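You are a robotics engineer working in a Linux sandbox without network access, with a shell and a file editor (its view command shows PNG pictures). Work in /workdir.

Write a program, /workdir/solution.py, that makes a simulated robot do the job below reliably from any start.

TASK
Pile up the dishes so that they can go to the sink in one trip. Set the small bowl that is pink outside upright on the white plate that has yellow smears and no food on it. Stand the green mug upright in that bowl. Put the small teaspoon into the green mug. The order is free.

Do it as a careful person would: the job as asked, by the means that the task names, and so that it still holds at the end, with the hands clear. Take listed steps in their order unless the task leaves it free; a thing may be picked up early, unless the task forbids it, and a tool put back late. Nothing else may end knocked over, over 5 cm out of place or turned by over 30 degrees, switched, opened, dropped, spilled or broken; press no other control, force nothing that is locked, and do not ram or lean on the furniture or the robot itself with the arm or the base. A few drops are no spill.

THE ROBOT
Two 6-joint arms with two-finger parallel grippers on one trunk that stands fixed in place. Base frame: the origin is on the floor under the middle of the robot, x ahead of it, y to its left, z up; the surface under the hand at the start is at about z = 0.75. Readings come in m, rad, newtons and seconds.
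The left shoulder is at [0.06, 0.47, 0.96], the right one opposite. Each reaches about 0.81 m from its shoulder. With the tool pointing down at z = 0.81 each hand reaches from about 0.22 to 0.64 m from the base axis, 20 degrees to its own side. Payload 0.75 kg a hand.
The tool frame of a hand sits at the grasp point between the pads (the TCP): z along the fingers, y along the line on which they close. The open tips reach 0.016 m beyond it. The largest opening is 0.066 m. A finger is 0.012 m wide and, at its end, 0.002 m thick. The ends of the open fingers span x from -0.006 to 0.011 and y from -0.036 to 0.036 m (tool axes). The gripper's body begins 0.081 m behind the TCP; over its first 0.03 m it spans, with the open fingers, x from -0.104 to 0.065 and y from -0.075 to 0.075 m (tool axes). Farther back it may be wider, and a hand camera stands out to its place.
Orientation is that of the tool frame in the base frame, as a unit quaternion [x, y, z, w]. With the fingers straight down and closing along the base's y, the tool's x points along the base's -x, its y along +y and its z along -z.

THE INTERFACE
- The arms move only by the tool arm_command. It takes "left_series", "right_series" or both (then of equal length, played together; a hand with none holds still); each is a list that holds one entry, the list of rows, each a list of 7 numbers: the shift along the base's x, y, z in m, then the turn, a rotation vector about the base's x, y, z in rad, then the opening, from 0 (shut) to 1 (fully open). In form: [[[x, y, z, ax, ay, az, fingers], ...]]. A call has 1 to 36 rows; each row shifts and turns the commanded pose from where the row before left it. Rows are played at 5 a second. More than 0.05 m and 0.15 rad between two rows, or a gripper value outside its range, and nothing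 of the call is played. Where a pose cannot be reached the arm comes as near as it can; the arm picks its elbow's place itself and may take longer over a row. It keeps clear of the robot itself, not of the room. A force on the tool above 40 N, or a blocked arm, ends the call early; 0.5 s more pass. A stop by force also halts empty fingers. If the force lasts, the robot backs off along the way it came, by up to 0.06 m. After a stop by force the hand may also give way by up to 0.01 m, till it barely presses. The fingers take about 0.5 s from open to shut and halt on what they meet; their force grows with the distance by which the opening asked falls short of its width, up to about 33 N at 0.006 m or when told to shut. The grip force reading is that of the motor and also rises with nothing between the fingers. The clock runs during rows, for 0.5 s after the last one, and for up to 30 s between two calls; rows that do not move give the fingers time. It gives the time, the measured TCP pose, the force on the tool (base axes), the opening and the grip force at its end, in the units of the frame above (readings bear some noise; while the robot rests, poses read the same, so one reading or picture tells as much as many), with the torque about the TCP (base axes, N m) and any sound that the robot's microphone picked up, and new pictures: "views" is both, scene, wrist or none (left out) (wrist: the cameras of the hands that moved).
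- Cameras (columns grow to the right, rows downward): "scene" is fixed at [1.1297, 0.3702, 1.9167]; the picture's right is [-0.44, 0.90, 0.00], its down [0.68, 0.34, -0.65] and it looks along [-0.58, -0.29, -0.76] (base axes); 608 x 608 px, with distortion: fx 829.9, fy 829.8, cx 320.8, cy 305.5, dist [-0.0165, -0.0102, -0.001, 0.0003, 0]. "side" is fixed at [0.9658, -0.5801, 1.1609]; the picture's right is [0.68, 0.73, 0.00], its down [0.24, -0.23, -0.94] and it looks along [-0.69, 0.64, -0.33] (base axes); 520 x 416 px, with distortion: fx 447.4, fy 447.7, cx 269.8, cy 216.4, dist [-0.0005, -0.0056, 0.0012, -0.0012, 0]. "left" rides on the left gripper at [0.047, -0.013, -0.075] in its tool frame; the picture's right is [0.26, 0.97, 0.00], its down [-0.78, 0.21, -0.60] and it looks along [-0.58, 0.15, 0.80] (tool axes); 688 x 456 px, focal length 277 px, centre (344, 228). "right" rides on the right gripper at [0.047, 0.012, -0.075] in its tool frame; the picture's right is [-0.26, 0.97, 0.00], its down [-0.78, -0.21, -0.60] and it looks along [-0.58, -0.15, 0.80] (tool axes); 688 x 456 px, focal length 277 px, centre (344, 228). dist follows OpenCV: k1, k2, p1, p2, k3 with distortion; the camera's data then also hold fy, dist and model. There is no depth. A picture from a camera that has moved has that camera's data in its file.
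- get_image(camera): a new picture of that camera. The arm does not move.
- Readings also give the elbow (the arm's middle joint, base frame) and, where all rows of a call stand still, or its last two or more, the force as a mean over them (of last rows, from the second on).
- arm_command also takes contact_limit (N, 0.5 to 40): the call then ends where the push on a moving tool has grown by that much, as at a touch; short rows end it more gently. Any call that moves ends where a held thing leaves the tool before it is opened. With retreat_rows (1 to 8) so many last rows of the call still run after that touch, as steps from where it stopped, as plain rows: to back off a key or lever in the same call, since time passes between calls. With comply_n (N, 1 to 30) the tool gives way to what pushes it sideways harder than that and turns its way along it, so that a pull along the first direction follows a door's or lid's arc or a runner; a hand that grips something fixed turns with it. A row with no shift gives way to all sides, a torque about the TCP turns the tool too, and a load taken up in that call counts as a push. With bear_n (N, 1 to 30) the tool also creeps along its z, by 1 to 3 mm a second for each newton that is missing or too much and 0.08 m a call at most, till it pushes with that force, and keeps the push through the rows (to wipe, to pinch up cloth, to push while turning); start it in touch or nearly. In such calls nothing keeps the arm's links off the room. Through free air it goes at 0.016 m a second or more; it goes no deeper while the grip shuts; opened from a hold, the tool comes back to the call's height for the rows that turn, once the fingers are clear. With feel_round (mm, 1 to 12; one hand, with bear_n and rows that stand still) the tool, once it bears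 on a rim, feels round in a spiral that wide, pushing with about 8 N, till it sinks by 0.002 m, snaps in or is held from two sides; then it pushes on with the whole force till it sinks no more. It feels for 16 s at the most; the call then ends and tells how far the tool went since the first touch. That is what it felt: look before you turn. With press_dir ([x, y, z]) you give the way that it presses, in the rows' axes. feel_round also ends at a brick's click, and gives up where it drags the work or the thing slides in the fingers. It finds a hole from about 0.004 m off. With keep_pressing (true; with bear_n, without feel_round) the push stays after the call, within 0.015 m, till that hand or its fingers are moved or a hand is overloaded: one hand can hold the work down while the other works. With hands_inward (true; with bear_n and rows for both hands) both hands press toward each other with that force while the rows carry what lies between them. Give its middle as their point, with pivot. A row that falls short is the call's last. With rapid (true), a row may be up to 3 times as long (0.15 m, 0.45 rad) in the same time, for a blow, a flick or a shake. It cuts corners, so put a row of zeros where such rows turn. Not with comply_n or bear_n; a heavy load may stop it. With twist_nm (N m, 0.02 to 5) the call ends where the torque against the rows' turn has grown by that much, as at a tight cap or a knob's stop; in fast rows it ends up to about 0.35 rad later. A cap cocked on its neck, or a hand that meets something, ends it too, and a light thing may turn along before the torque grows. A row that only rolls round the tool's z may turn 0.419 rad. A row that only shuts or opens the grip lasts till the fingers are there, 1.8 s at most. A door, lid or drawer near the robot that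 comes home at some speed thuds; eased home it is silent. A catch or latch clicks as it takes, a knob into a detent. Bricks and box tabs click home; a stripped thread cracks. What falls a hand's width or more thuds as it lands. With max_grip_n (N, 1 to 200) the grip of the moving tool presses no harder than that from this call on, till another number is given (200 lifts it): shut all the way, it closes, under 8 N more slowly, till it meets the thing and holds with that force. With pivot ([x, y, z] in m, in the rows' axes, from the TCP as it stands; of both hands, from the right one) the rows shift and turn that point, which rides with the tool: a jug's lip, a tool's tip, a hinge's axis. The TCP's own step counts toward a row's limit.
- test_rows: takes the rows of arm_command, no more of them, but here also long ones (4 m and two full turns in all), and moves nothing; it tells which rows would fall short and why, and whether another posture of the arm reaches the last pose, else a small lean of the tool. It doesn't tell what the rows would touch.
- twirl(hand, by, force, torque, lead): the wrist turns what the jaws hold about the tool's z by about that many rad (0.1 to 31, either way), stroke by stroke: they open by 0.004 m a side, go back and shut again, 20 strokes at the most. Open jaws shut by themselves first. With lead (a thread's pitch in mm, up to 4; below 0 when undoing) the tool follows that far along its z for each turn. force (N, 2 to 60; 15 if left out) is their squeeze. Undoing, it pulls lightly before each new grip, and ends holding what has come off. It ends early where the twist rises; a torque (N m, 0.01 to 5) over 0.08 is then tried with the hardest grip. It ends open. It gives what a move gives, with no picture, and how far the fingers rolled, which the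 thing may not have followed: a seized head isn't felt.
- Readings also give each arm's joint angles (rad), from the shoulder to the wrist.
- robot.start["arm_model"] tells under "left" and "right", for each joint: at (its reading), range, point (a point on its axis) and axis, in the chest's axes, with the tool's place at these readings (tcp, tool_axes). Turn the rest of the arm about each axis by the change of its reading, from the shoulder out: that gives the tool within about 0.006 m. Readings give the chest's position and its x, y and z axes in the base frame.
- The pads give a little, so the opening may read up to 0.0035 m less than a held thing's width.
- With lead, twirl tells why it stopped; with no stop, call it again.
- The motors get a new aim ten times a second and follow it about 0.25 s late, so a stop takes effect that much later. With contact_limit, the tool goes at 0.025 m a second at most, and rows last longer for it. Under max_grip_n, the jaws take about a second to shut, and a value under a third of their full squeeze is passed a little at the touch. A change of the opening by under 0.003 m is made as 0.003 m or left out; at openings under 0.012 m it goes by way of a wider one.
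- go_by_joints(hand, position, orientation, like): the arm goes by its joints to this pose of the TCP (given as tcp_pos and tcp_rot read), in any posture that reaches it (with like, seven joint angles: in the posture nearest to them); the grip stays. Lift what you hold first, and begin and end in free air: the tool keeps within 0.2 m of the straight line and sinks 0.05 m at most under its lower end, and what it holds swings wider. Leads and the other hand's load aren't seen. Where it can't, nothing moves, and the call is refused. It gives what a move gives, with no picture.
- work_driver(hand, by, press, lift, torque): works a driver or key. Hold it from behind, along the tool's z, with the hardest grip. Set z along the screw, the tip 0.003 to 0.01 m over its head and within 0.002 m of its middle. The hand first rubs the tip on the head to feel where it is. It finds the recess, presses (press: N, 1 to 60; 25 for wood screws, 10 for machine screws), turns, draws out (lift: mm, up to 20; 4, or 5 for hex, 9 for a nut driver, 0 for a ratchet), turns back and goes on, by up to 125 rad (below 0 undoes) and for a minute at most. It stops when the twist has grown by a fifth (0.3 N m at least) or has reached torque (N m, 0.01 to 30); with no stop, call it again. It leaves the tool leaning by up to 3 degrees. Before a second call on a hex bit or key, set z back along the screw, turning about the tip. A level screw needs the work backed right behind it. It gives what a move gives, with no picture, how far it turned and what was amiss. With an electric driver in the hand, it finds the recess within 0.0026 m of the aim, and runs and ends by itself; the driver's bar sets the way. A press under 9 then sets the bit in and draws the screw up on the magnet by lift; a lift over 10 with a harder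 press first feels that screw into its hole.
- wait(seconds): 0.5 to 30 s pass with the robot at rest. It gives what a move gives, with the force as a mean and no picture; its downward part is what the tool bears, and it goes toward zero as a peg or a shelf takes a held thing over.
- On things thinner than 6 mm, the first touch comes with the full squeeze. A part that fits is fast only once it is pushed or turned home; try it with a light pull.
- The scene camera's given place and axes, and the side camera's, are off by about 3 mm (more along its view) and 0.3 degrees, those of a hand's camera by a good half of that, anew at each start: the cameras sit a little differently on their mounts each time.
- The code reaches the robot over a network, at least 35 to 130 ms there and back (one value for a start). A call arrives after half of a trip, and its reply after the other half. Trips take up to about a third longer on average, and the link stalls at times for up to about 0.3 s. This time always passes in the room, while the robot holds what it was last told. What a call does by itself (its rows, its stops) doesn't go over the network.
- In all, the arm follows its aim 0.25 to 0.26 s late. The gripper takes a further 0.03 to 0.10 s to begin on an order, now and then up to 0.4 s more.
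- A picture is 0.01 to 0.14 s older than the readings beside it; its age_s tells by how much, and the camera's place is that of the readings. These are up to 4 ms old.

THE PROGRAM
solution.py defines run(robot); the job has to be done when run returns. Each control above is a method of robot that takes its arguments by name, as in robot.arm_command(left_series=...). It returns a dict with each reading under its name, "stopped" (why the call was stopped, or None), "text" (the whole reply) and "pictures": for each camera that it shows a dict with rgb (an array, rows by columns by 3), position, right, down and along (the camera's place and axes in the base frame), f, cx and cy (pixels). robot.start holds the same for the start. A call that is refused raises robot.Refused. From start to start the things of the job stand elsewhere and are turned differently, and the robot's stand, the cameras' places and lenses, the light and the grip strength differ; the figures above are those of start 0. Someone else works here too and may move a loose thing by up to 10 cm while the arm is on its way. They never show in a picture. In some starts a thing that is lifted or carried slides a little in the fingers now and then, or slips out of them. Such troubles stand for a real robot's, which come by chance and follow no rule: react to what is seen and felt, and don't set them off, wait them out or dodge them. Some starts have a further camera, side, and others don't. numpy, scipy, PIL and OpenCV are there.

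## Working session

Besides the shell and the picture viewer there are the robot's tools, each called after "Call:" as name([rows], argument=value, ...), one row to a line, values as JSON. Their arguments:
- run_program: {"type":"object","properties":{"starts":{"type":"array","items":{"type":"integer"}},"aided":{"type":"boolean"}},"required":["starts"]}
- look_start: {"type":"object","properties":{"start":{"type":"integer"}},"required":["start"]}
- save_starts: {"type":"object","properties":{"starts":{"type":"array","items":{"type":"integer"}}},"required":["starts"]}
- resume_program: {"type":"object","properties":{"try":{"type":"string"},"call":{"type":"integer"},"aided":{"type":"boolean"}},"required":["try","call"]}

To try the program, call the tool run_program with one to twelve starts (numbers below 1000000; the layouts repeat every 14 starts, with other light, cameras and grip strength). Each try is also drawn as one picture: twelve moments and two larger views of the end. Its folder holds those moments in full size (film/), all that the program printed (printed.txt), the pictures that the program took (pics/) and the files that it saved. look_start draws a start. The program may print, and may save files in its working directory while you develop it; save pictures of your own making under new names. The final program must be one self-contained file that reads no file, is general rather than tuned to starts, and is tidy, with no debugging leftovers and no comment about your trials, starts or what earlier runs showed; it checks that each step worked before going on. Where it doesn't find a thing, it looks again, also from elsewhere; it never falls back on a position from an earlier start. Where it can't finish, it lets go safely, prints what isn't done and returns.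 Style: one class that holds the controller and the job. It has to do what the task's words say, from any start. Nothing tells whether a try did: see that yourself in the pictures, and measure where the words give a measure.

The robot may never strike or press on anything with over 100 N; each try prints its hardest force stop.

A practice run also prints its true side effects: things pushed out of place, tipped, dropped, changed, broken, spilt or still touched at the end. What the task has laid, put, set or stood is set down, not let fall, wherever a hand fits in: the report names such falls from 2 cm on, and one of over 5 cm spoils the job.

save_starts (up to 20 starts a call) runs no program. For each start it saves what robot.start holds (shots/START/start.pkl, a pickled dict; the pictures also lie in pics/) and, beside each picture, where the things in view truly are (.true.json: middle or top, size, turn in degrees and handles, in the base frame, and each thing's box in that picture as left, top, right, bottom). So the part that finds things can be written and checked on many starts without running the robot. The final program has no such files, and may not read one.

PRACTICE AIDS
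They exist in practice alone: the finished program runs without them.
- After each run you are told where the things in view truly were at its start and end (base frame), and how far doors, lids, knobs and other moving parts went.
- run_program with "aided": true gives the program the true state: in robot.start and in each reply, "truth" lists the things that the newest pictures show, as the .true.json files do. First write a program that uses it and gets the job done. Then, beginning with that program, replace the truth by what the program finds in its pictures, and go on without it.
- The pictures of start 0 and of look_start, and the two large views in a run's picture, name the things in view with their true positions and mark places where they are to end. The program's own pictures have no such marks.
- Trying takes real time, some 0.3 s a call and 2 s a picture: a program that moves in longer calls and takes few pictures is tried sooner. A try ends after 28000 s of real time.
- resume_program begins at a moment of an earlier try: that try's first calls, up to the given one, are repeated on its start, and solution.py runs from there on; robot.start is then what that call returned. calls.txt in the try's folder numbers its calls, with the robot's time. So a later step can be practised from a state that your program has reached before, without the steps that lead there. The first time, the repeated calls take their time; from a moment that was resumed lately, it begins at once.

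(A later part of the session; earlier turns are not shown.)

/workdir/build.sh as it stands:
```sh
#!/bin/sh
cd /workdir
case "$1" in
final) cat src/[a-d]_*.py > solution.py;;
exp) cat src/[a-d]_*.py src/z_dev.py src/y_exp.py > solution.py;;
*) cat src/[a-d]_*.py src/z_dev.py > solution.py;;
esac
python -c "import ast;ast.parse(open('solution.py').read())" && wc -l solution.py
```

```bash
cd /workdir && ./build.sh final && awk 'length>120' solution.py | head && cp solution.py bak/final_078.py && cp -r src bak/src_078 && cat src/a_head.py src/c_arms.py
```

```text
1899 solution.py
"""Pile up the dishes: the pink bowl on the smeared plate, the green mug in the
bowl, the teaspoon in the mug.

Poses are 4x4 matrices in the base frame. A thing's frame has its origin under
its middle, z up, and x toward the mug's handle or the spoon's head.
"""
from contextlib import suppress
from itertools import product
from types import SimpleNamespace

import cv2
import numpy as np
from scipy.linalg import block_diag
from scipy.ndimage import map_coordinates
from scipy.spatial.transform import Rotation

TABLE = 0.75
HANDS = ('left', 'right')
UP = np.array([0.0, 0.0, 1.0])
WORK_AREA = ((0.14, 0.86), (-0.66, 0.56))
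SPOON_AREA = ((0.22, 0.8), (-0.55, 0.5))
LEVEL = (0.01, 0.01, 1e-5, 1e-5, 1e-5, 1e-5)

# The round things. Going outward over the rim, at radius `ring` and height
# `rim`, the picture turns to `colour`. `wall` lists heights and radii of the
# coloured outside.
ROUND = {
    'plate': SimpleNamespace(
        colour='dark', ring=0.0905, rim=0.0245, radius=0.0925, height=0.028, floor=0.005, wall=None),
    'bowl': SimpleNamespace(
        colour='pink', ring=0.0655, rim=0.0605, radius=0.0675, height=0.062, floor=0.018,
        wall=np.array([[0.008, 0.031], [0.014, 0.040], [0.022, 0.048], [0.030, 0.055],
                       [0.040, 0.061], [0.050, 0.065], [0.061, 0.067]])),
    'mug': SimpleNamespace(
        colour='green', ring=0.0363, rim=0.0935, radius=0.039, height=0.095, floor=0.010,
        wall=np.array([[height, 0.038] for height in (0.003, 0.030, 0.050, 0.065, 0.080, 0.093)])),
    'cup': SimpleNamespace(
        colour='dark', ring=0.038, rim=0.091, radius=0.042, height=0.095, wall=None),
}
# Pale surroundings bleed into the dark green by this many pixels.
BLEED = {'green': 0.7}
# The teaspoon as it lies: place along it, half width and height.
SPOON = np.array([[-0.070, 0.0, 0.004], [-0.069, 0.003, 0.004], [-0.066, 0.0045, 0.004], [-0.060, 0.0047, 0.004],
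                  [-0.045, 0.004, 0.005], [-0.010, 0.0028, 0.009], [0.016, 0.002, 0.013], [0.022, 0.003, 0.012],
                  [0.027, 0.008, 0.011], [0.034, 0.0125, 0.010], [0.045, 0.0145, 0.009], [0.057, 0.012, 0.009],
                  [0.066, 0.007, 0.010], [0.070, 0.0, 0.010]])
SPOON_HEAD = np.array([0.045, 0.0, 0.009])
# The mug turned end for end.
MUG_FLIP = np.array([[1.0, 0.0, 0.0, 0.0], [0.0, -1.0, 0.0, 0.0], [0.0, 0.0, -1.0, 0.0965], [0.0, 0.0, 0.0, 1.0]])
# From this tilt on, in degrees, a dish has toppled.
TOPPLED = {'bowl': 10, 'mug': 30}
# The middle of the mug's handle, as distance from the axis and height.
HANDLE = np.array([[0.044, 0.078], [0.052, 0.081], [0.061, 0.078], [0.068, 0.069], [0.0715, 0.058],
                   [0.070, 0.046], [0.065, 0.035], [0.057, 0.026], [0.047, 0.019]])


# ------------------------------------------------------------------ geometry

def pose(position=(0.0, 0.0, 0.0), rotation=None):
    """Poses from positions and rotation matrices; both may be stacks."""
    position = np.asarray(position, float)
    rotation = np.eye(3) if rotation is None else np.asarray(rotation, float)
    out = np.zeros(np.broadcast_shapes(position.shape[:-1], rotation.shape[:-2]) + (4, 4))
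    out[..., :3, :3], out[..., :3, 3], out[..., 3, 3] = rotation, position, 1.0
    return out


def turn(vector):
    """Rotation matrices from rotation vectors."""
    vector = np.asarray(vector, float)
    return Rotation.from_rotvec(vector.reshape(-1, 3)).as_matrix().reshape(vector.shape + (3,))


def about(axis, angle):
    """Rotation matrices about 'x', 'y' or 'z'."""
    return turn(np.asarray(angle, float)[..., None] * np.eye(3)['xyz'.index(axis)])


def turn_between(first, second):
    """The rotation vector, in base axes, that leads from one pose to another."""
    return Rotation.from_matrix(second[..., :3, :3] @ np.swapaxes(first[..., :3, :3], -1, -2)).as_rotvec()


def angle_between(first, second):
    return np.linalg.norm(turn_between(first, second), axis=-1)


def nudged(frame, change):
    """A pose shifted by change[:3] and turned about its origin by change[3:]."""
    change = np.asarray(change, float)
    return pose(frame[..., :3, 3] + change[..., :3], turn(change[..., 3:]) @ frame[..., :3, :3])


def stepped(change):
    """Poses from shifts and from turns about x, then y, then z."""
    return pose(change[..., :3], about('z', change[..., 5]) @ about('y', change[..., 4]) @ about('x', change[..., 3]))


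def shifted(frame, shift):
    return pose(frame[..., :3, 3] + shift, frame[..., :3, :3])


def placed(frame, points):
    """Points of a frame (or of a stack of frames) in base coordinates."""
    return points @ np.swapaxes(frame[..., :3, :3], -1, -2) + frame[..., None, :3, 3]


def unit(vector):
    return vector / (np.linalg.norm(vector, axis=-1, keepdims=True) + 1e-12)


def heading(angle):
    angle = np.asarray(angle, float)
    return np.stack([np.cos(angle), np.sin(angle), np.zeros_like(angle)], -1)


def grid(*axes):
    """All combinations of the given values, one per row."""
    return np.stack(np.meshgrid(*axes, indexing='ij'), -1).reshape(-1, len(axes))


def circle(count):
    return np.arange(count) * 2 * np.pi / count


def tilt_of(frame):
    return np.degrees(np.arccos(np.clip(frame[2, 2], -1, 1)))


def toppled(name, frame):
    return name in TOPPLED and tilt_of(frame) > TOPPLED[name]


def lies_flat(frame):
    return np.abs(frame[..., 2, 2]) < 0.002


def middle_of(name, frame):
    return shifted(frame, ROUND[name].height / 2 * frame[..., :3, 2])


def yaw_of(frame):
    return np.arctan2(frame[1, 0], frame[0, 0])


def levelled(frame, height=TABLE):
    return pose((*frame[:2, 3], height), about('z', yaw_of(frame)))


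def apart(first, second):
    """Level distance between the origins of two poses."""
    return np.linalg.norm(first[..., :2, 3] - second[..., :2, 3], axis=-1)



# ---------------------------------------------------------------------- arms

SHOULDER = {'left': np.array([0.06, 0.47, 0.96]), 'right': np.array([0.06, -0.47, 0.96])}
UPPER_ARM, FOREARM, HAND, FULL_GAP = np.array([0.0595, 0.0, 0.3]), 0.3, 0.2, 0.066
CAMERA = np.array([0.047, 0.0, -0.075])
# Strains that are borne for a thing already in the hand, and on the way.
HELD_STRAIN, MOST_STRAIN = 1.15, 1.25
# Elbow angles below which friction can pass for a collision, a dish cannot be lifted, and it cannot be steered.
STRETCHED_ELBOW, LIFTING_ELBOW, STEERING_ELBOW = 1.2, 0.8, 0.63
PARKED = np.array([0.0, -0.55, 1.95, 0.0, 1.74, 0.0])


def forward(hand, joints):
    """Tool poses from the angles of waist, shoulder, elbow, forearm, wrist and hand."""
    waist, shoulder, elbow, roll, wrist, spin = np.moveaxis(joints, -1, 0)
    forearm = about('z', waist) @ about('y', shoulder + elbow)
    tool = forearm @ about('z', roll) @ about('y', wrist) @ about('z', spin)
    return pose(SHOULDER[hand] + about('z', waist) @ about('y', shoulder) @ UPPER_ARM
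                + FOREARM * forearm[..., 2] + HAND * tool[..., 2], tool)


def inverse(hand, tools):
    """Joint angles for tool poses, with the elbow up and the wrist bent down."""
    x, y, z = np.moveaxis(tools[..., :3, 3] - HAND * tools[..., :3, 2] - SHOULDER[hand], -1, 0)
    upper = np.linalg.norm(UPPER_ARM)
    span = np.clip(np.sqrt(x * x + y * y + z * z), 0.05, upper + FOREARM - 0.001)
    waist, slope = np.arctan2(y, x), np.arctan2(np.hypot(x, y), z)
    shoulder = (slope - np.arccos((upper ** 2 + span ** 2 - FOREARM ** 2) / (2 * upper * span))
                - np.arctan2(UPPER_ARM[0], UPPER_ARM[2]))
    forearm = slope + np.arccos((FOREARM ** 2 + span ** 2 - upper ** 2) / (2 * FOREARM * span))
    rest = np.swapaxes(about('z', waist) @ about('y', forearm), -1, -2) @ tools[..., :3, :3]
    return np.stack([waist, shoulder, forearm - shoulder, np.arctan2(rest[..., 1, 2], rest[..., 0, 2]),
                     np.arccos(np.clip(rest[..., 2, 2], -1, 1)), np.arctan2(rest[..., 2, 1], -rest[..., 2, 0])], -1)


def wrist_reach(joints):
    """Level distance of the wrist from the shoulder."""
    shoulder, elbow = joints[..., 1], joints[..., 2]
    return UPPER_ARM[0] * np.cos(shoulder) + UPPER_ARM[2] * np.sin(shoulder) + FOREARM * np.sin(shoulder + elbow)


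def strain(joints):
    """How near postures come to the arm's limits: 0 is easy, 1 is the most to be planned for."""
    waist, shoulder, elbow, roll, wrist, spin = np.moveaxis(joints, -1, 0)
    measures = ((np.abs(waist), 1.3, 1.7), (shoulder, 1.05, 1.18), (elbow, 0.8, 0.42), (np.abs(roll), 2.0, 2.7),
                (wrist, 0.6, 0.28), (wrist, 1.85, 2.05), (np.abs(spin), 2.3, 2.8), (wrist_reach(joints), 0.24, 0.17))
    return np.max([(value - easy) / (most - easy) for value, easy, most in measures], 0).clip(0)


def stretch(joints):
    """0 for a bent arm, 1 and more for one so straight that it is clumsy and its friction reads as a large force."""
    return np.maximum(1.0 - joints[..., 2], 0.0) / 0.4


def lead(joints, sliding):
    """How far the motors' aim lies beyond the joints, against sag and against
    friction in the way (-1 to 1) in which each joint last slid."""
    reach = wrist_reach(joints)
    beyond = np.array([0.004, 0.002, 0.005, 0.003, 0.003, 0.003]) * sliding
    beyond[..., 1] += reach * (0.028 * sliding[..., 1] - 0.05)
    return beyond


def paced(hand, path, speed):
    """A joint path cut into steps of up to `speed` metres that begin and end gently."""
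    steps = np.maximum(np.linalg.norm(np.diff(forward(hand, path)[:, :3, 3], axis=0), axis=1),
                       0.25 * np.abs(np.diff(path, axis=0)).max(1))
    way = np.r_[0.0, np.cumsum(steps * (1 + stretch(path[1:]) ** 2))]
    time = np.linspace(0, 1, int(1.5 * way[-1] / speed) + 3)
    return np.stack([np.interp(way[-1] * time ** 2 * (3 - 2 * time), way, joint) for joint in path.T], -1)


def stair(hand, path):
    """A joint path as legs on which shoulder and elbow first rise together and then sink together.
    In a stretched arm their friction reads as a large force only while they slide opposite ways."""
    if path[0, 2] < LIFTING_ELBOW - 0.08:
        return [path]
    last = np.argmax(np.r_[np.abs(path[:-1, 2] - path[0, 2]) > 0.2, True])
    first_part = path[np.r_[0, :last + 1]]
    top = first_part.copy()
    top[:, 1:3] = top[:, 1:3].min(0)
    top[0, 1:3] -= 0.04
    tools, turns = forward(hand, top), forward(hand, first_part)[:, :3, :3]
    top = inverse(hand, pose(tools[:, :3, 3] + HAND * (turns[..., 2] - tools[:, :3, 2]), turns))
    return [np.r_[path[:1], top[:1]], top[:2], np.r_[top[1:], path[last:]]]


def straight(start, goal, count=12):
    """Poses on the straight way from one pose to another."""
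    change = np.r_[goal[:3, 3] - start[:3, 3], turn_between(start, goal)]
    return nudged(start, np.linspace(0, 1, count)[:, None] * change)


# ------------------------------------------------------------ room and grasps

# The hand as points of the tool frame: its body with camera and wrist, and its fingers.
BODY = np.r_[grid(np.linspace(-0.104, 0.065, 5), np.linspace(-0.075, 0.075, 5), [-0.081]),
             grid((-0.104, 0.075), (-0.075, 0.075), [-0.115]), grid([0.06], (-0.03, 0.03), [-0.062]),
             grid((-0.05, 0.05), (-0.05, 0.05), [-0.2])]
FINGERS = np.r_[grid((-0.007, 0.007), (-0.025, 0.025), [0.016]), grid((-0.013, 0.013), (-0.036, 0.036), [-0.02]),
                grid((-0.02, 0.02), (-0.05, 0.05), [-0.055])]
TIPS = grid((-0.004, 0.004), (-0.5, 0.5), [0.016])
# Obstacles are upright cylinders: x, y, radius and height of the top.
TABLE_TOP = np.array([[0.0, 0.0, 9.0, TABLE]])
# The robot's own mast, and the platform on which its arms stand, with its straight edge at x = 0.2.
OWN_BODY = np.array([[0.0, 0.0, 0.07, 2.0], [-50.0, 0.0, 50.2, 0.85]])
SUPPORT = {'bowl': 'plate', 'mug': 'bowl', 'spoon': 'mug'}
# A thing this near the middle of its support cannot be beside it.
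ON_TOP = 0.085
# The mug's handle reaches over the bowl's rim, so the mug stands off the bowl's middle.
MUG_SEAT = pose((-0.0105, 0.0, 0.0))
MOST_MOVES = 12
HOLDING_GAP = 0.0007
# Places along the spoon at which it can be pinched, and how unsafe each is.
SPOON_PINCHES = ((-0.05, -0.041, -0.033, -0.024, -0.005, 0.045), (3.0, 1.5, 0.0, 0.7, 1.0, 5.0))
WIDEST_HOLD = {'bowl': 0.018, 'mug': 0.018, 'spoon': 0.034}
HOVER = {'bowl': 0.05, 'mug': 0.05, 'spoon': 0.028}
SIDE_ON_WEIGHT = {'bowl': 0.0, 'mug': 1.5, 'spoon': 3.0}
# Carried things keep this far above the others, so that they still pass if they slide in the fingers.
HEADROOM = {'bowl': 0.037, 'mug': 0.037, 'spoon': 0.022}
SLIDE = {'bowl': 0.005, 'mug': 0.011}
OPEN_GAP = {'bowl': 0.05, 'mug': 0.042, 'spoon': 0.042}


def cylinders(name, frame):
    """A thing as obstacles."""
    if name == 'spoon':
        parts = np.array([[along, 0.0, 0.014, 0.012] for along in (-0.06, -0.03, 0.0, 0.03, 0.058)])
    else:
        levels = ROUND[name].height * np.array((0.0, 0.5, 1.0) if toppled(name, frame) else [1.0])
        handle = [[0.06, 0.0, 0.088, 0.018]] if name == 'mug' else []
        parts = np.array([[0.0, 0.0, level, ROUND[name].radius] for level in levels] + handle)
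    tops = placed(frame, parts[:, :3])
    return np.c_[tops[:, :2], parts[:, 3], tops[:, 2] + parts[:, 3] * toppled(name, frame)]


def underside(name):
    """Points of a thing that meet an obstacle first."""
    if name == 'spoon':
        return spoon_points(SPOON[:, 0], (-1, 1))
    wall = wall_points(name, 14)[0].reshape(14, -1, 3)[:, ::3].reshape(-1, 3)
    return np.r_[wall, np.insert(HANDLE[3:], 1, 0.0, axis=1)] if name == 'mug' else wall


def gaps(points, obstacles):
    """How far points lie beside and above each obstacle."""
    beside = np.hypot(points[..., None, 0] - obstacles[:, 0], points[..., None, 1] - obstacles[:, 1]) - obstacles[:, 2]
    return beside, points[..., None, 2] - obstacles[:, 3]


def clearance(points, obstacles):
    """The least gap between each set of points and the obstacles."""
    return np.maximum(*gaps(points, obstacles)).min((-2, -1))


def rise_over(points, obstacles, margin):
    """How far each set of points has to rise to clear the obstacles by a margin."""
    beside, above = gaps(points, obstacles)
    return np.where(beside < margin, margin - above, 0.0).max((-2, -1)).clip(0)


def ramped(rises, positions, slope=1.5):
    """Rises along a way, begun and ended early enough to be taken at a slope."""
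    way = np.r_[0.0, np.cumsum(np.linalg.norm(np.diff(positions, axis=0), axis=1))]
    return (rises - slope * np.abs(way[:, None] - way)).max(1)


def grasps(name):
    """Ways to pinch a thing: tool poses in its frame before and after the fingers shut, and what each costs."""
    down = pose(rotation=about('y', np.pi))
    if name == 'spoon':
        # The light spoon turns into line with pads that come at it askew.
        along, skew, pitch, flip = grid(SPOON_PINCHES[0], np.radians(np.arange(-60, 61, 15)),
                                        np.radians(np.arange(-45, 46, 9)), (0.0, np.pi)).T
        pinch = pose(along[:, None] * (1, 0, 0) + 0.002 * UP)
        tools = pose(rotation=about('y', pitch) @ about('z', flip)) @ down @ pose((0.0, 0.0, -0.016))
        risks = ((pitch / 0.8) ** 2 + (skew / 0.45) ** 2 * np.where(along > -0.02, 3, 1) + (skew / 0.88) ** 10
                 + np.interp(along, *SPOON_PINCHES))
        return pinch @ pose(rotation=about('z', skew)) @ tools, pinch @ tools, risks
    slants = np.radians([10, 20, 30, 35, 40, 45, 50, 54, 58, 62])
    sides = circle(24) if name == 'bowl' else circle(24)[4:-3]
    side, pitch, flip = grid(sides, np.r_[0, slants, -slants], (0.0, np.pi)).T
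    # The more the fingers slant along the curved wall, the less deep they can lie flat on it.
    lean, deepest = (np.radians(20), 0.014) if name == 'bowl' else (0.0, 0.02)
    depth = np.minimum(deepest, np.interp(np.degrees(np.abs(pitch)), (25, 40, 50, 55), (0.02, 0.013, 0.007, 0.005)))
    rim = pose((ROUND[name].radius - 0.002, 0.0, ROUND[name].height), about('y', lean) @ about('z', np.pi / 2))
    pinch = pose(-depth[:, None] * UP, about('y', pitch) @ about('z', flip))
    tools = pose(rotation=about('z', side)) @ rim @ pinch @ down
    return tools, tools, (pitch / 0.7) ** 2 + (pitch / 0.7) ** 8


def hangs(name, frames):
    """Whether this is the spoon and has its head down at these poses."""
    return (name == 'spoon') & (frames[..., 2, 0] < -0.5)


def overlap(name, hold):
    """How far the fingertips reach down over a dish's rim."""
    return ROUND[name].height - placed(hold, TIPS * (1, 0, 1))[:, 2].mean() if name in ROUND else 0.0


def steepened(tools, holds):
    """The tool poses that keep a dish upright after it has slid, when it swings toward the line of the fingers."""
    return tools @ pose(rotation=about('y', -0.25 * np.arctan2(holds[:, 2, 0], -holds[:, 2, 2])))


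def way_out(name, frames):
    """The way in which open fingers come clear of a thing: upward, and out of the opening of a toppled dish."""
    return unit(UP + frames[..., :3, 2] * (name in ROUND))


def raised(tools, distance, way):
    """Tool poses moved the given way as far as it lies within the plane between the pads."""
    closing = tools[..., :3, 1]
    return shifted(tools, distance * unit(way - closing * (closing * way).sum(-1, keepdims=True)))


def standing_off(tools, way):
    """Where the hand stands to look at what it is about to take or has let go."""
    return shifted(raised(tools, 0.03, way), -0.04 * tools[..., :3, 2])


def pushes(frame):
    """Ways to swing the lying mug round by pushing one end toward the handle's side, to which it cannot roll.
    For each, the motion of the fingertips and of the mug, step by step."""
    end, angle = grid((-1.0, 1.0), (0.6, 1.1, 1.6)).T
    middle, along, across = middle_of('mug', frame)[:3, 3], end[:, None] * frame[:3, 2], unit(frame[:3, 0] * (1, 1, 0))
    pivots = pose(middle - 0.045 * along)[:, None]
    sense, angles = np.cross(along, across)[:, 2:], np.linspace(-0.28, angle, 12, axis=1)
    tips, mugs = (pivots @ pose(rotation=about('z', sense * turns)) @ np.linalg.inv(pivots)
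                  for turns in (angles, angles.clip(0)))
    return tips @ pose(middle + 0.03 * along - 0.047 * across - 0.014 * UP)[:, None], mugs


def resting_poses(name, support):
    """The poses in which a thing may be left on or in its support."""
    turns = pose(support[:3, 3] + ROUND[SUPPORT[name]].floor * support[:3, 2], about('z', circle(24)))
    if name != 'spoon':
        return turns @ MUG_SEAT if name == 'mug' else turns
    leans = np.radians([-18, 18])
    head_down = pose(np.c_[0.016 * np.sign(leans), 0 * leans, 0 * leans], about('y', np.pi / 2 - leans))
    return (turns[:, None] @ head_down @ pose(-SPOON[-1] * (1, 0, 1))).reshape(-1, 4, 4)
```

```bash
cd /workdir && sed -n 1,300p src/b_vision.py
```

```text
# -------------------------------------------------------------------- vision

def project(view, points, camera=None):
    """Pixel columns and rows of base points; far outside for points behind."""
    camera = view.camera if camera is None else camera
    local = (points - camera[..., None, :3, 3]) @ camera[..., :3, :3]
    depth = np.maximum(local[..., 2], 1e-4)
    x, y = local[..., 0] / depth, local[..., 1] / depth
    if view.dist is not None:
        k1, k2, p1, p2, k3 = view.dist
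        r2 = np.minimum(x * x + y * y, 2.0)
        k = 1 + r2 * (k1 + r2 * (k2 + r2 * k3))
        x, y = (x * k + 2 * p1 * x * y + p2 * (r2 + 2 * x * x),
                y * k + p1 * (r2 + 2 * y * y) + 2 * p2 * x * y)
    return np.stack([view.fx * x + view.cx - 0.5, view.fy * y + view.cy - 0.5], -1)


def pixel_index(view, pixels):
    """Nearest rows and columns; what lies outside falls on the hidden border."""
    rows, columns = view.clear.shape
    return (np.clip(pixels[..., 1] + 0.5, 0, rows - 1).astype(np.intp),
            np.clip(pixels[..., 0] + 0.5, 0, columns - 1).astype(np.intp))


def disc(radius):
    return cv2.getStructuringElement(cv2.MORPH_ELLIPSE, (2 * radius + 1,) * 2)


def make_view(picture, cast=None, on_hand=False):
    """A picture with its camera, as colour maps relative to the table's own colour."""
    axes = np.array([picture['right'], picture['down'], picture['along']], float).T
    view = SimpleNamespace(
        camera=pose(picture['position'], Rotation.from_matrix(axes).as_matrix()),
        fx=picture['f'], fy=picture.get('fy', picture['f']), cx=picture['cx'], cy=picture['cy'],
        dist=picture.get('dist'), on_hand=on_hand, votes={})
    rgb = cv2.GaussianBlur(np.asarray(picture['rgb'], np.float32), (0, 0), 0.6)
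    view.clear = np.zeros(rgb.shape[:2], bool)
    view.clear[2:-2, 2:-2] = True

    index = pixel_index(view, project(view, grid(np.arange(0.24, 0.8, 0.01), np.arange(-0.4, 0.4, 0.01), [TABLE])))
    table = rgb[index][view.clear[index]]
    if len(table) < 200:
        table = rgb.reshape(-1, 3)[::29]
    bright = table.mean(1)
    table = table[bright >= 0.55 * np.percentile(bright, 90)]
    view.cast = np.median(table / (table.mean(1, keepdims=True) + 1e-3), 0) if cast is None else cast
    red, green, blue = cv2.split(rgb / (view.cast * max(np.median(table.mean(1)), 20.0)).astype(np.float32))

    total = red + green + blue + 0.25
    view.light = (red + green + blue) / 3
    view.maps = {'dark': -0.4 * np.log(total / 3),
                 'pink': np.clip(np.minimum(red + blue - 2 * green, 2 * (red - green)) / total, 0, 1),
                 'green': np.clip((green - np.maximum(red, blue)) / total, 0, 1),
                 'yellow': (np.minimum(red, green) - blue) / total,
                 'brown': np.minimum(red - green, green - blue) / total,
                 'teal': (np.minimum(green, blue) - red - np.abs(green - blue)) / total}
    view.painted = {'pink': view.maps['pink'] > 0.08, 'green': view.maps['green'] > 0.06}
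    black = (view.light < 0.3) & ~view.painted['pink'] & ~view.painted['green']
    if on_hand:
        # The fingers reach no higher into the picture than this.
        black[:int(view.cy - 0.34 * view.fy)] = False
    black = cv2.morphologyEx(black.astype(np.uint8), cv2.MORPH_OPEN, disc(3))
    _, labels, sizes, _ = cv2.connectedComponentsWithStats(black)
    robot = sizes[:, cv2.CC_STAT_AREA] > 4000
    robot[labels[~view.clear]], robot[0] = True, False
    view.clear &= cv2.dilate(robot[labels].astype(np.uint8), disc(3)) == 0
    view.open_to = {'pink': view.clear & ~view.painted['green'], 'green': view.clear & ~view.painted['pink']}
    view.open_to['dark'] = view.open_to['pink'] & view.open_to['green']
    return view


def without(view, hidden):
    """A copy of a view in which these pixels count for nothing."""
    open_to = {colour: mask & ~hidden for colour, mask in view.open_to.items()}
    return SimpleNamespace(**{**vars(view), 'open_to': open_to})


def behind(view, things, margin=2):
    """The view without the pixels that these round things cover."""
    for name, frame in things.items():
        view = without(view, silhouette(view, name, frame, margin))
    return view


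def within_bowl(view, frame):
    """The view without the bowl's own wall, which hides the foot of what stands in it."""
    opening = covered(view, placed(frame, rim_points('bowl', 40) * (0.9, 0.9, 1)))
    return without(view, silhouette(view, 'bowl', frame, 2) & ~opening)


def edge_votes(view, colour, slack):
    """Per direction (16) and pixel: does the colour rise that way within `slack` pixels?"""
    if (colour, slack) not in view.votes:
        across = cv2.Sobel(view.maps[colour], cv2.CV_32F, 1, 0) / 4
        down = cv2.Sobel(view.maps[colour], cv2.CV_32F, 0, 1) / 4
        size = np.hypot(across, down) + 1e-6
        low, high = (0.03, 0.09) if colour == 'dark' else (0.012, 0.035)
        strength = np.clip((size - low) / (high - low), 0, 1) * view.clear
        layers = []
        for angle in circle(16):
            agreement = (across * np.float32(np.cos(angle)) + down * np.float32(np.sin(angle))) / size
            layer = strength * np.clip((agreement - 0.85) / 0.1, 0, 1)
            layers.append(cv2.dilate((255 * layer).astype(np.uint8), disc(slack)))
        view.votes[colour, slack] = np.stack(layers)
    return view.votes[colour, slack]


def rim_points(name, count):
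    return ROUND[name].ring * heading(circle(count)) + ROUND[name].rim * UP


def outward(pixels):
    """Normals of a projected rim that is seen from its open side."""
    along = np.roll(pixels, -1, -2) - np.roll(pixels, 1, -2)
    return unit(np.stack([-along[..., 1], along[..., 0]], -1))


def wall_points(name, count):
    """Points on the coloured outside, and their normals."""
    height, radius = ROUND[name].wall.T
    around = heading(circle(count))[:, None]
    normals = unit(around - np.gradient(radius, height)[:, None] * UP)
    return (radius[:, None] * around + height[:, None] * UP).reshape(-1, 3), normals.reshape(-1, 3)


def end_for_end(name, frames, camera):
    """The turn that lets the mug's pale bottom stand in for its opening where the camera faces that end."""
    height = ((camera[..., :3, 3] - frames[..., :3, 3]) * frames[..., :3, 2]).sum(-1)[..., None, None]
    return np.where(height < ROUND[name].height / 2, MUG_FLIP, np.eye(4)) if name == 'mug' else np.eye(4)


def rim_votes(view, name, frames, slack, camera, count):
    """For points round a rim: whether its edge shows there, whether they are in sight, and their pixels."""
    shape = ROUND[name]
    pixels = project(view, placed(frames, rim_points(name, count)), camera)
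    normals, index = outward(pixels), pixel_index(view, pixels)
    direction = np.round(np.arctan2(normals[..., 1], normals[..., 0]) * 8 / np.pi).astype(np.intp) % 16
    layers = edge_votes(view, shape.colour, slack)
    votes = layers[(direction, *index)]
    if name == 'cup':
        votes = np.maximum(votes, layers[((direction + 8) % 16, *index)])
    return votes / 255, view.open_to[shape.colour][index], pixels


def evidence(view, name, frames, slack, camera=None, count=32):
    """How well a view bears out a round thing at these poses: about 0.5 and more
    where it is, 0 where it is out of sight, below 0 where it is not."""
    shape = ROUND[name]
    camera = view.camera if camera is None else camera
    frames = frames @ end_for_end(name, frames, camera)
    open_to = view.open_to[shape.colour]
    eye = np.einsum('...ji,...j->...i', frames[..., :3, :3], camera[..., :3, 3] - frames[..., :3, 3])
    sees_inside = np.clip(unit(eye - shape.rim * UP)[..., 2] / 0.25, 0, 1)
    votes, in_sight, _ = rim_votes(view, name, frames, slack, camera, count)
    score = sees_inside * (in_sight * (votes - 0.3)).mean(-1)
    if shape.wall is None:
        return score

    painted = view.painted[shape.colour]
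    index = pixel_index(view, project(view, placed(frames, rim_points(name, 12) * (0.8, 0.8, 1)), camera))
    score = score - sees_inside * painted[index].mean(-1)
    points, normals = wall_points(name, count // 2)
    facing = np.maximum((unit(eye[..., None, :] - points) * normals).sum(-1) - 0.2, 0)
    index = pixel_index(view, project(view, placed(frames, points), camera))
    agreed = (facing * open_to[index] * (2 * painted[index] - 1)).sum(-1)
    return score + 0.6 * agreed / (facing.sum(-1) + 0.01 * len(points))


def outline(view, name, frame, camera, count=96):
    """Points of a thing that show as edges, and the way in which its colour rises there."""
    shape, flip = ROUND[name], end_for_end(name, frame, camera)
    frame, points = frame @ flip, rim_points(name, count)
    normals = outward(project(view, placed(frame, points), camera))
    sees_inside = (camera[:3, 3] - frame[:3, 3]) @ frame[:3, 2] > shape.rim
    if not sees_inside:
        points, normals = points[:0], normals[:0]
    if shape.wall is None:
        return points, normals
    wall = wall_points(name, 60)[0]
    pixels = np.clip(project(view, placed(frame, wall), camera), -1e4, 1e4).astype(np.float32)
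    hull = cv2.convexHull(pixels, returnPoints=False)[:, 0]
    points, normals = [points], [normals]
    for first, second in zip(hull, np.roll(hull, -1)):
        along = pixels[second] - pixels[first]
        if not sees_inside or min(wall[first, 2], wall[second, 2]) < shape.wall[-1, 0]:
            pieces = int(np.linalg.norm(wall[second] - wall[first]) / 0.004) + 1
            points.append(wall[first] + (np.arange(pieces)[:, None] + 0.5) / pieces * (wall[second] - wall[first]))
            normals.append(np.tile(unit(np.array([-along[1], along[0]])), (pieces, 1)))
    return placed(flip, np.concatenate(points)), np.concatenate(normals)


def edge_offsets(view, colour, pixels, normals, reach):
    """How far along the normals the real edges lie, in pixels, with weights."""
    steps = np.arange(-reach - 1, reach + 1.01, 0.25)
    line = np.clip(pixels[:, None] + steps[:, None] * normals[:, None], -9, 9999)
    profile = map_coordinates(view.maps[colour], [line[..., 1], line[..., 0]], order=1)
    rise, steps = profile[:, 8:] - profile[:, :-8], steps[4:-4]
    best = (np.minimum(rise, 0.1) * np.exp(-0.5 * (steps / reach) ** 2) + rise).argmax(1)
    each = np.arange(len(pixels))
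    usable = view.open_to[colour][pixel_index(view, line[each, best + 4])] & (best > 0) & (best < len(steps) - 1)
    return steps[best] - BLEED.get(colour, 0.0), usable * np.clip((rise[each, best] - 0.015) / 0.05, 0, 1)


def fit_outlines(sightings, start, information, reaches=(7, 5, 4, 3, 2, 2)):
    """Robust least squares on the things' edges; gives the unknowns and their covariance.

    sightings(x) lists (view, name, thing's pose, camera's pose) for the unknowns
    x, which have a prior of zero with the given information matrix.
    """
    x = np.array(start, float)
    for reach in reaches:
        seen = sightings(x)
        outlines = [outline(*sighting) for sighting in seen]

        def drawn(changed):
            return [project(view, placed(frame, points), camera)
                    for (view, _, frame, camera), (points, _) in zip(changed, outlines)]

        pixels = drawn(seen)
        found = [edge_offsets(view, ROUND[name].colour, at, normals, reach)
                 for (view, name, _, _), at, (_, normals) in zip(seen, pixels, outlines)]
        offsets, weights = (np.concatenate(part) for part in zip(*found))
        pixels, normals = np.concatenate(pixels), np.concatenate([normals for _, normals in outlines])
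        slopes = np.array([((np.concatenate(drawn(sightings(x + change))) - pixels) * normals).sum(1) / 1e-5
                           for change in 1e-5 * np.eye(len(x))]).T * (weights > 0)[:, None]
        step = np.zeros(len(x))
        for spread in np.array([1.0, 0.8, 0.6, 0.6, 0.6]) * reach:
            trust = 0.15 * weights / (1 + ((offsets - slopes @ step) / spread) ** 2) ** 2
            total = slopes.T @ (slopes * trust[:, None]) + information
            step = np.linalg.solve(total, slopes.T @ (trust * offsets) - information @ x)
        x += step
    return x, np.linalg.inv(total)


def peaks(frames, scores, least, distance, most=6):
    """The best scoring poses that lie at least `distance` apart."""
    found, scores = [], scores.copy()
    while len(found) < most and scores.max() >= least:
        best = scores.argmax()
        found.append((frames[best], scores[best]))
        scores[apart(frames, frames[best]) < distance] = -np.inf
    return found


def best_poses(view, name, frames, step):
    """Those of the poses, about `step` apart, that a view bears out best."""
    distance = np.linalg.norm(view.camera[:3, 3] - frames[:, :3, 3].mean(0) - ROUND[name].rim * UP)
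    slack = int(np.clip(np.round(0.75 * step * view.fx / distance), 2, 7))
    scores = [evidence(view, name, part, slack) for part in np.array_split(frames, len(frames) // 4000 + 1)]
    return peaks(frames, np.concatenate(scores), 0.15, ROUND[name].radius)


def refined(view, name, frame, freedom):
    """A pose fitted to one view, within the given spreads, and its evidence."""
    change, _ = fit_outlines(lambda x: [(view, name, nudged(frame, x), view.camera)], np.zeros(6),
                             np.diag(1 / np.square(freedom)), (5, 3, 2))
    frame = nudged(frame, change)
    return frame, evidence(view, name, frame, 2, count=80)


def merit(view, name, frame):
    """A pose's evidence plus the share of its outline that shows as an edge."""
    points, normals = outline(view, name, frame, view.camera)
    offsets, weights = edge_offsets(view, ROUND[name].colour, project(view, placed(frame, points)), normals, 3)
    return evidence(view, name, frame, 2, count=80) + np.mean(weights * (np.abs(offsets) < 1.5))


def smeared(view, frame):
    """Whether a plate has yellow smears and no food in its well."""
    spots = grid(*[np.arange(-0.085, 0.086, 0.003)] * 2)
    radius = np.linalg.norm(spots, axis=1)
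    points = np.c_[spots, np.interp(radius, (0.05, 0.07), (0.008, 0.025))]
    index = pixel_index(view, project(view, placed(frame, points)))
    shown = view.open_to['dark'][index] & (view.maps['teal'][index] < 0.04)
    yellow = view.maps['yellow'][index][shown & (radius < 0.085)]
    brown = view.maps['brown'][index][shown & (radius < 0.055)]
    if len(yellow) < 1200 or len(brown) < 400:
        return False
    return np.percentile(yellow, 90) - np.percentile(yellow, 30) > 0.02 and np.mean(brown > 0.05) < 0.1


def covered(view, points, margin=0):
    """The pixels within the hull of these points."""
    pixels = project(view, points)
    mask = np.zeros(view.clear.shape, np.uint8)
    if np.abs(pixels).max() < 2e4:
        cv2.fillConvexPoly(mask, cv2.convexHull(np.round(pixels).astype(np.int32)), 1)
    return cv2.dilate(mask, disc(margin)) > 0


def silhouette(view, name, frame, margin=0):
    """The pixels that a round thing covers, without any handle."""
    shape = ROUND[name]
    points = rim_points(name, 40) * (shape.radius / shape.ring, shape.radius / shape.ring, 1)
    points = np.r_[points, points * (1, 1, 0.5) if shape.wall is None else wall_points(name, 40)[0]]
    return covered(view, placed(frame, points), margin)


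def handle_evidence(view, frame):
```

```bash
cd /workdir && sed -n 301,600p src/b_vision.py
```

```text
    """For each of 72 turns of the mug about its axis, how well a view shows the handle there."""
    points = placed(frame @ pose(rotation=about('z', circle(72))), np.insert(HANDLE, 1, 0.0, axis=1))
    index = pixel_index(view, project(view, points))
    blur = np.clip(0.002 * view.fx / np.linalg.norm(view.camera[:3, 3] - points[0, 0]), 1, 6)
    telling = view.open_to['green'] & ~silhouette(view, 'mug', frame, int(2.5 * blur))
    green = cv2.GaussianBlur(np.float32(view.painted['green']), (0, 0), blur)
    return (telling[index] * np.minimum(2.4 * green[index] - 1, 1)).mean(-1)


def smoothed(votes):
    return sum(np.roll(votes, step, -1) for step in (-1, 0, 0, 1))


def turned_to_handle(view, frame):
    """The mug's pose, turned a little about its axis to where a view shows the handle."""
    turns = np.angle(np.exp(1j * circle(72)))
    best = smoothed(handle_evidence(view, frame) - (turns / 0.7) ** 2).argmax()
    return frame @ pose(rotation=about('z', turns[best]))


def spoon_points(along, across, margin=0.0):
    """Points of the spoon: `across` runs from -1 to 1 over its width plus a margin."""
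    along, across = grid(along, across).T
    half = np.interp(along, SPOON[:, 0], SPOON[:, 1]) + margin
    return np.c_[along, across * half, np.interp(along, SPOON[:, 0], SPOON[:, 2])]


def spoon_evidence(view, frames, grain, slack=0, head_only=False):
    """How well a view shows glinting metal against a plain ground at these poses (up to 1).

    `grain` is the number of pixels over which a sharp edge changes.
    """
    shade = view.maps['dark']
    if ('metal', grain, slack) not in view.votes:
        view.votes['metal', grain, slack] = (cv2.dilate(shade, disc(slack)),
                                             cv2.morphologyEx(shade, cv2.MORPH_GRADIENT, disc(grain)))
    darkest, glint = view.votes['metal', grain, slack]

    def at(points):
        return pixel_index(view, project(view, placed(frames, points)))

    ring = SPOON_HEAD + 0.031 * heading(circle(12))
    ground = at(ring if head_only else np.r_[spoon_points(np.arange(-0.07, 0.071, 0.014), (-1, 1), 0.010),
                                             spoon_points((-0.080, 0.079), (-1, 0, 1))])
    level = np.median(shade[ground], -1)[..., None]

    def odd(values):
        return np.clip((np.abs(values - level) - 0.05) / 0.11, 0, 1)

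    def metal(index):
        shown = view.open_to['dark'][index]
        return (odd(darkest[index]) * shown).mean(-1) * np.clip(glint[index] * shown / 0.12, 0, 1).mean(-1)

    clutter = np.where(view.open_to['dark'][ground], odd(shade[ground]), 0.6).mean(-1)
    head = metal(at(spoon_points(np.arange(0.032, 0.068, 0.008), (-0.75, 0, 0.75))))
    if head_only:
        return head - 1.3 * clutter
    return np.sqrt(head * metal(at(spoon_points(np.arange(-0.067, 0.026, 0.005), (-0.5, 0.5))))) - 1.3 * clutter


def find_spoons(view, area):
    """Spoon-like poses on the table within an area, with their evidence, best first."""
    head = pose(-SPOON_HEAD * (1, 0, 0))
    spots = on_level(area, 0.006)
    distance = np.linalg.norm(view.camera[:3, 3] - spots[:, :3, 3].mean(0))
    grain = int(np.clip(np.round(0.0025 * view.fx / distance), 2, 6))
    found = []
    for spot, _ in peaks(spots, spoon_evidence(view, spots @ head, grain, 1, head_only=True), 0.1, 0.02, most=10):
        moves = grid(*[(-0.005, 0.0, 0.005)] * 2, [0.0], [0.0], [0.0], circle(90))
        frames = nudged(spot, moves) @ head
        frame = frames[spoon_evidence(view, frames, grain, grain).argmax()]
        for step in (0.002, 0.001):
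            moves = grid(*[np.arange(-2, 3) * step] * 2, [0.0], [0.0], [0.0], np.arange(-2, 3) * step * 15)
            scores = spoon_evidence(view, nudged(frame, moves), grain)
            frame = nudged(frame, moves[np.argsort(scores)[-6:]].mean(0))
        found.append((frame, scores.max()))
    return sorted(found, key=lambda item: -item[1])


def edges_along(view, pixels, along, slack):
    """The votes for edges that run the given way at these pixels: those that darken to one side, and to the other."""
    direction = np.round(np.arctan2(along[..., 0], -along[..., 1]) * 8 / np.pi).astype(np.intp) % 8
    layers, index = edge_votes(view, 'dark', slack), pixel_index(view, pixels)
    return layers[(direction, *index)] / 255, layers[(direction + 8, *index)] / 255


def spoon_edges(view, frames, slack):
    """For the spoon at these poses, the pixels of its outline that show as a sharp edge, and those in sight."""
    corners = np.r_[SPOON, SPOON[-2::-1] * (1, -1, 1)]
    way = np.r_[0.0, np.cumsum(np.linalg.norm(np.diff(corners, axis=0), axis=1))]
    points = np.stack([np.interp(np.arange(0, way[-1], 0.003), way, values) for values in corners.T], -1)
    pixels = project(view, placed(frames, points))
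    along = np.roll(pixels, -1, -2) - np.roll(pixels, 1, -2)
    lengths = np.linalg.norm(along, axis=-1).clip(0, 30) / 2 * view.open_to['dark'][pixel_index(view, pixels)]
    return (lengths * np.maximum(*edges_along(view, pixels, along, slack))).sum(-1), lengths.sum(-1)


def searched(score, start, covariance):
    """The best scoring values within a prior, found by ever narrower sampling round the best so far."""
    random, root = np.random.default_rng(0), np.linalg.cholesky(covariance)
    best = np.zeros((1, len(start)))
    for scale, slack, count in ((1.3, 7, 2400), (0.5, 4, 900), (0.3, 4, 500), (0.17, 2, 400), (0.09, 2, 400)):
        steps = scale * random.standard_normal((count, len(start)))
        tries = np.r_[best, best[random.integers(len(best), size=count)] + steps]
        best = tries[np.argsort(0.005 * np.square(tries).sum(1) - score(start + tries @ root.T, slack))[:16]]
    return start + root @ best[:4].mean(0)


def best_pose(score, frames, spreads):
    """The best scoring of the poses frames(x), for unknowns x with these spreads."""
    prior = np.diag(np.square(spreads))
    return frames(searched(lambda x, slack: score(frames(x), slack), np.zeros(len(spreads)), prior))


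def joint_evidence(views, name, frames, slack):
    """The evidence of several views, in which a hand's close view counts double."""
    return sum(2 * evidence(view, name, frames, slack) if view.on_hand else evidence(view, name, frames, slack // 2)
               for view in views)


def rocked(views, name, frame, prior):
    """The pose that the views bear out best, of a dish that is shifted and turned about its middle within a prior."""
    def frames(changes):
        return nudged(middle_of(name, frame), changes) @ pose(-ROUND[name].height / 2 * UP)

    rough = searched(lambda x, slack: joint_evidence(views, name, frames(x), slack), np.zeros(6), prior)
    return frames(fit_outlines(lambda x: [(view, name, frames(x), view.camera) for view in views],
                               rough, np.linalg.inv(prior), (4, 3, 2))[0])


def fitted_spoon(view, frame, spreads):
    """The spoon's pose near a guess, either way round, in a close view, or None if its outline does not show."""
    def score(frames, slack):
        shown, in_sight = spoon_edges(view, frames, slack)
        return (shown - 0.5 * in_sight) / 400

    guesses = frame @ pose(rotation=about('z', circle(2)))
    fits = [best_pose(score, lambda x: guess @ stepped(x), spreads) for guess in guesses]
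    frame = max(fits, key=lambda fit: score(fit, 2))
    shown, in_sight = spoon_edges(view, frame, 2)
    return frame if shown > max(0.7 * in_sight, 180) else None


def spoon_contrast(view, change, frames, slack=0):
    """How much of a spoon's length stands out at these poses as a narrow strip in a map of change (up to 1)."""
    along = np.arange(-0.068, 0.0681, 0.004)
    head = np.interp(along, (0.02, 0.035), (0, 1))
    pixels = project(view, placed(frames, spoon_points(along, (0, 1)) - 0.003 * np.repeat(head, 2)[:, None] * UP))
    middle, side = pixels[..., ::2, :], pixels[..., 1::2, :]
    span = middle[..., -1:, :] - middle[..., :1, :]
    normal = unit(span) @ np.array([[0.0, 1.0], [-1.0, 0.0]])
    scale = view.fx / np.linalg.norm(frames[..., None, :3, 3] - view.camera[:3, 3], axis=-1)
    half = np.maximum(np.abs(((side - middle) * normal).sum(-1)), (0.001 + 0.004 * head) * scale) + 3 + slack

    def at(picture, way):
        return map_coordinates(picture, np.moveaxis(middle + way * half[..., None] * normal, -1, 0)[::-1], order=1)

    on = at(cv2.dilate(change, disc(slack + 1)), 0)
    strip = np.clip((on - np.maximum(at(change, -1), at(change, 1))) / 0.12, 0, 1)
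    length = np.linalg.norm(span, axis=-1) / (scale * np.ptp(along))
    return np.average(length * strip - 0.4 * np.clip(1 - on / 0.1, 0, 1), -1, 1 + 2 * head)


def side_on(view, frames):
    """1 where a camera sees a thing from the side, along its y, and 0 where it sees it from the front."""
    return np.abs((unit((view.camera[:3, 3] - frames[..., :3, 3]) * (1, 1, 0)) * frames[..., :3, 1]).sum(-1))


def swung_spoon(view, backdrop, tool, taken, noted):
    """The pose of the hanging spoon if it is clearly not the noted one, else None. The farther it is to have
    swung from the pose as taken, the clearer it has to show. `backdrop` is an earlier view of the same camera."""
    change = np.abs(view.maps['dark'] - backdrop.maps['dark']).clip(0, 0.3)

    def fit(guess, swing):
        along = (placed(tool, 0.012 * UP[None])[0] - guess[:3, 3]) @ guess[:3, 0]
        pinch = pose((along, 0.0, np.interp(along, SPOON[:, 0], SPOON[:, 2])))
        spreads = np.array([0.005, 0.004, 0.004, 0.15, swing, 0.03])
        most = 2.5 * spreads
        frame = best_pose(lambda frames, slack: spoon_contrast(view, change, frames, (slack - 1) // 2),
                          lambda x: guess @ pinch @ stepped(np.clip(x, -most, most)) @ np.linalg.inv(pinch), spreads)
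        return frame, spoon_contrast(view, change, frame)

    frame, score = fit(taken, 0.25)
    margin = max(0.2, 0.6 * np.linalg.norm(frame[:3, 0] - taken[:3, 0]))
    return frame if side_on(view, tool) > 0.4 and score > max(fit(noted, 0.03)[1] + margin, 0.35) else None


def spoon_in_mug(view, mug):
    """The pose of a spoon that, seen from above, runs as a thin strip
    from the mug's floor up across its plain inside, or None."""
    side, aside, back = grid(circle(90), np.arange(-0.018, 0.019, 0.006), (0.01, 0.025)).T
    tips = aside[:, None] * heading(side + np.pi / 2) - back[:, None] * heading(side) + ROUND['mug'].floor * UP
    rims = 0.033 * heading(side) + ROUND['mug'].height * UP
    pixels = project(view, placed(mug, tips[:, None] + np.linspace(0.4, 0.95, 24)[:, None] * (rims - tips)[:, None]))
    along = pixels[:, -1:] - pixels[:, :1]
    strips = np.minimum(*edges_along(view, pixels, along, 4)).mean(1) * (np.linalg.norm(along[:, 0], axis=1) > 25)
    best = strips.argmax()
    if strips[best] < 0.4:
        return None
    down = unit(tips[best] - rims[best])
    across = unit(np.cross(UP, down))
    return mug @ pose(tips[best] - SPOON[-1, 0] * down, np.c_[down, across, np.cross(down, across)])


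def shows(view, name, frame, slack=3):
    """Whether a view bears out a round thing at this pose, as far as it is in sight."""
    facing = frame @ end_for_end(name, frame, view.camera)
    votes, in_sight, pixels = rim_votes(view, name, facing, slack, view.camera, 120)
    lengths = in_sight * np.linalg.norm(np.roll(pixels, 1, 0) - pixels, axis=1).clip(0, 30)
    return (lengths @ votes > max(120, 0.5 * lengths.sum())
            or evidence(view, name, frame, slack, count=80) > max(0.08, 0.35 * in_sight.mean()))


def on_level(area, step):
    """Upright poses on the table that cover an area."""
    return pose(grid(np.arange(*area[0], step), np.arange(*area[1], step), [TABLE]))


def around(frame, reach):
    return [(middle - reach, middle + reach) for middle in frame[:2, 3]]


def find_round(view, name, area):
    """Poses of round things of a kind that stand in an area, with their evidence, best first."""
    rough = best_poses(view, name, on_level(area, 0.005), 0.005)
    return sorted((refined(view, name, frame, LEVEL) for frame, _ in rough), key=lambda item: -item[1])


def find_toppled(view, name):
    """Poses of a dish that leans or lies wherever its paint shows, with their merit, best first."""
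    colour, spots = ROUND[name].colour, on_level(WORK_AREA, 0.01)
    paint = cv2.GaussianBlur(np.float32(view.painted[colour] & view.open_to[colour]), (0, 0), 15) * view.clear
    shares = paint[pixel_index(view, project(view, spots[:, :3, 3] + 0.04 * UP))]
    reach, sides, tilts = (0.036, 24, (45, 60, 75, 90)) if name == 'mug' else (0.055, 12, (15, 27, 40))
    side, tilt = grid(circle(sides), np.radians(tilts)).T
    leans = pose(ROUND['mug'].radius * UP, turn(tilt[:, None] * heading(side))) @ pose(-ROUND[name].height / 2 * UP)
    found = []
    for spot, _ in peaks(spots, shares, 0.08, 0.09, most=3):
        places = on_level(around(spot, reach), 0.006)
        rough = [places[evidence(view, name, places @ lean, 3).argmax()] @ lean for lean in leans]
        rough.sort(key=lambda frame: -merit(view, name, frame))
        for frame in rough[:4] + [frame for frame in rough[4:] if lies_flat(frame)][:6]:
            spreads = np.array([0.005, 0.005, 1e-5, *[1e-5 if lies_flat(frame) else 0.1] * 2, 0.15])
            frame = refined(view, name, refined(view, name, frame, spreads)[0], spreads)[0]
            found.append((frame, merit(view, name, frame)))
    return sorted(found, key=lambda item: -item[1])


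def find_painted(view, painted, radius, height, distance):
    """Places on the table above which the near side of a body of this size and paint shows."""
    spots = on_level(WORK_AREA, min(radius / 2, 0.015))
    wall = np.concatenate([radius * heading(circle(12)) + level * UP for level in np.linspace(0, height, 4)])
    near_side = (view.camera[:2, 3] - spots[:, :2, 3]) @ wall[:, :2].T >= 0
    index = pixel_index(view, project(view, placed(spots, wall)))
    scores = np.average(np.where(view.clear[index], 2.0 * painted[index] - 1, 0), -1, near_side)
    return [spots[(apart(spots, frame) < distance) & (scores > score - 0.1)].mean(0)
            for frame, score in peaks(spots, scores, 0.3, distance, most=3)]


def as_obstacles(frames, radius, height):
    return np.reshape([[*frame[:2, 3], radius, TABLE + height] for frame in frames], (-1, 4))


def find_jugs(view):
    return as_obstacles(find_painted(view, view.maps['teal'] > 0.03, 0.06, 0.15, 0.2), 0.115, 0.24)


def find_clutter(view):
    """The other things on the table, as obstacles, and the view without the plates among them."""
    plates = [frame for frame, score in find_round(view, 'plate', WORK_AREA) if score > 0.2]
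    for frame in plates:
        view = behind(view, {'plate': frame}, 5)
    cups = [frame for frame, score in find_round(view, 'cup', WORK_AREA) if score > 0.4]
    trifles = find_painted(view, view.painted['pink'] & view.open_to['pink'], 0.012, 0.02, 0.08)
    return np.r_[as_obstacles(plates, 0.1, 0.045), as_obstacles(cups, 0.05, 0.1), as_obstacles(trifles, 0.05, 0.035),
                 find_jugs(view)], view


def marks_under(view, name, frame, spots):
    """For a thing now at `frame`, how many points under it at each spot are out of sight or show a sharp edge."""
    marked = (cv2.morphologyEx(view.maps['dark'], cv2.MORPH_GRADIENT, disc(1)) > 0.14) | ~view.open_to['dark']
    marked &= ~covered(view, placed(frame, underside(name)), 5)
    points = grid(*[np.arange(-0.08, 0.081, 0.004)] * 2, [0.0])
    points = points[np.abs(points[:, 1]) < 0.04 if name == 'spoon' else np.linalg.norm(points, axis=1) < 0.08]
    return marked[pixel_index(view, project(view, placed(spots, points)))].sum(-1)


def unseen(view, points):
    """How far (0 to 1) points as low as a cup's rim reach into places where a cup would not be fully in the picture."""
    pixels = project(view, points)
    inside = np.minimum(pixels, view.clear.shape[::-1] - pixels).min(-1)
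    return np.clip((45 - inside) / 35, 0, 1) * (points[..., 2] < TABLE + 0.125)
```

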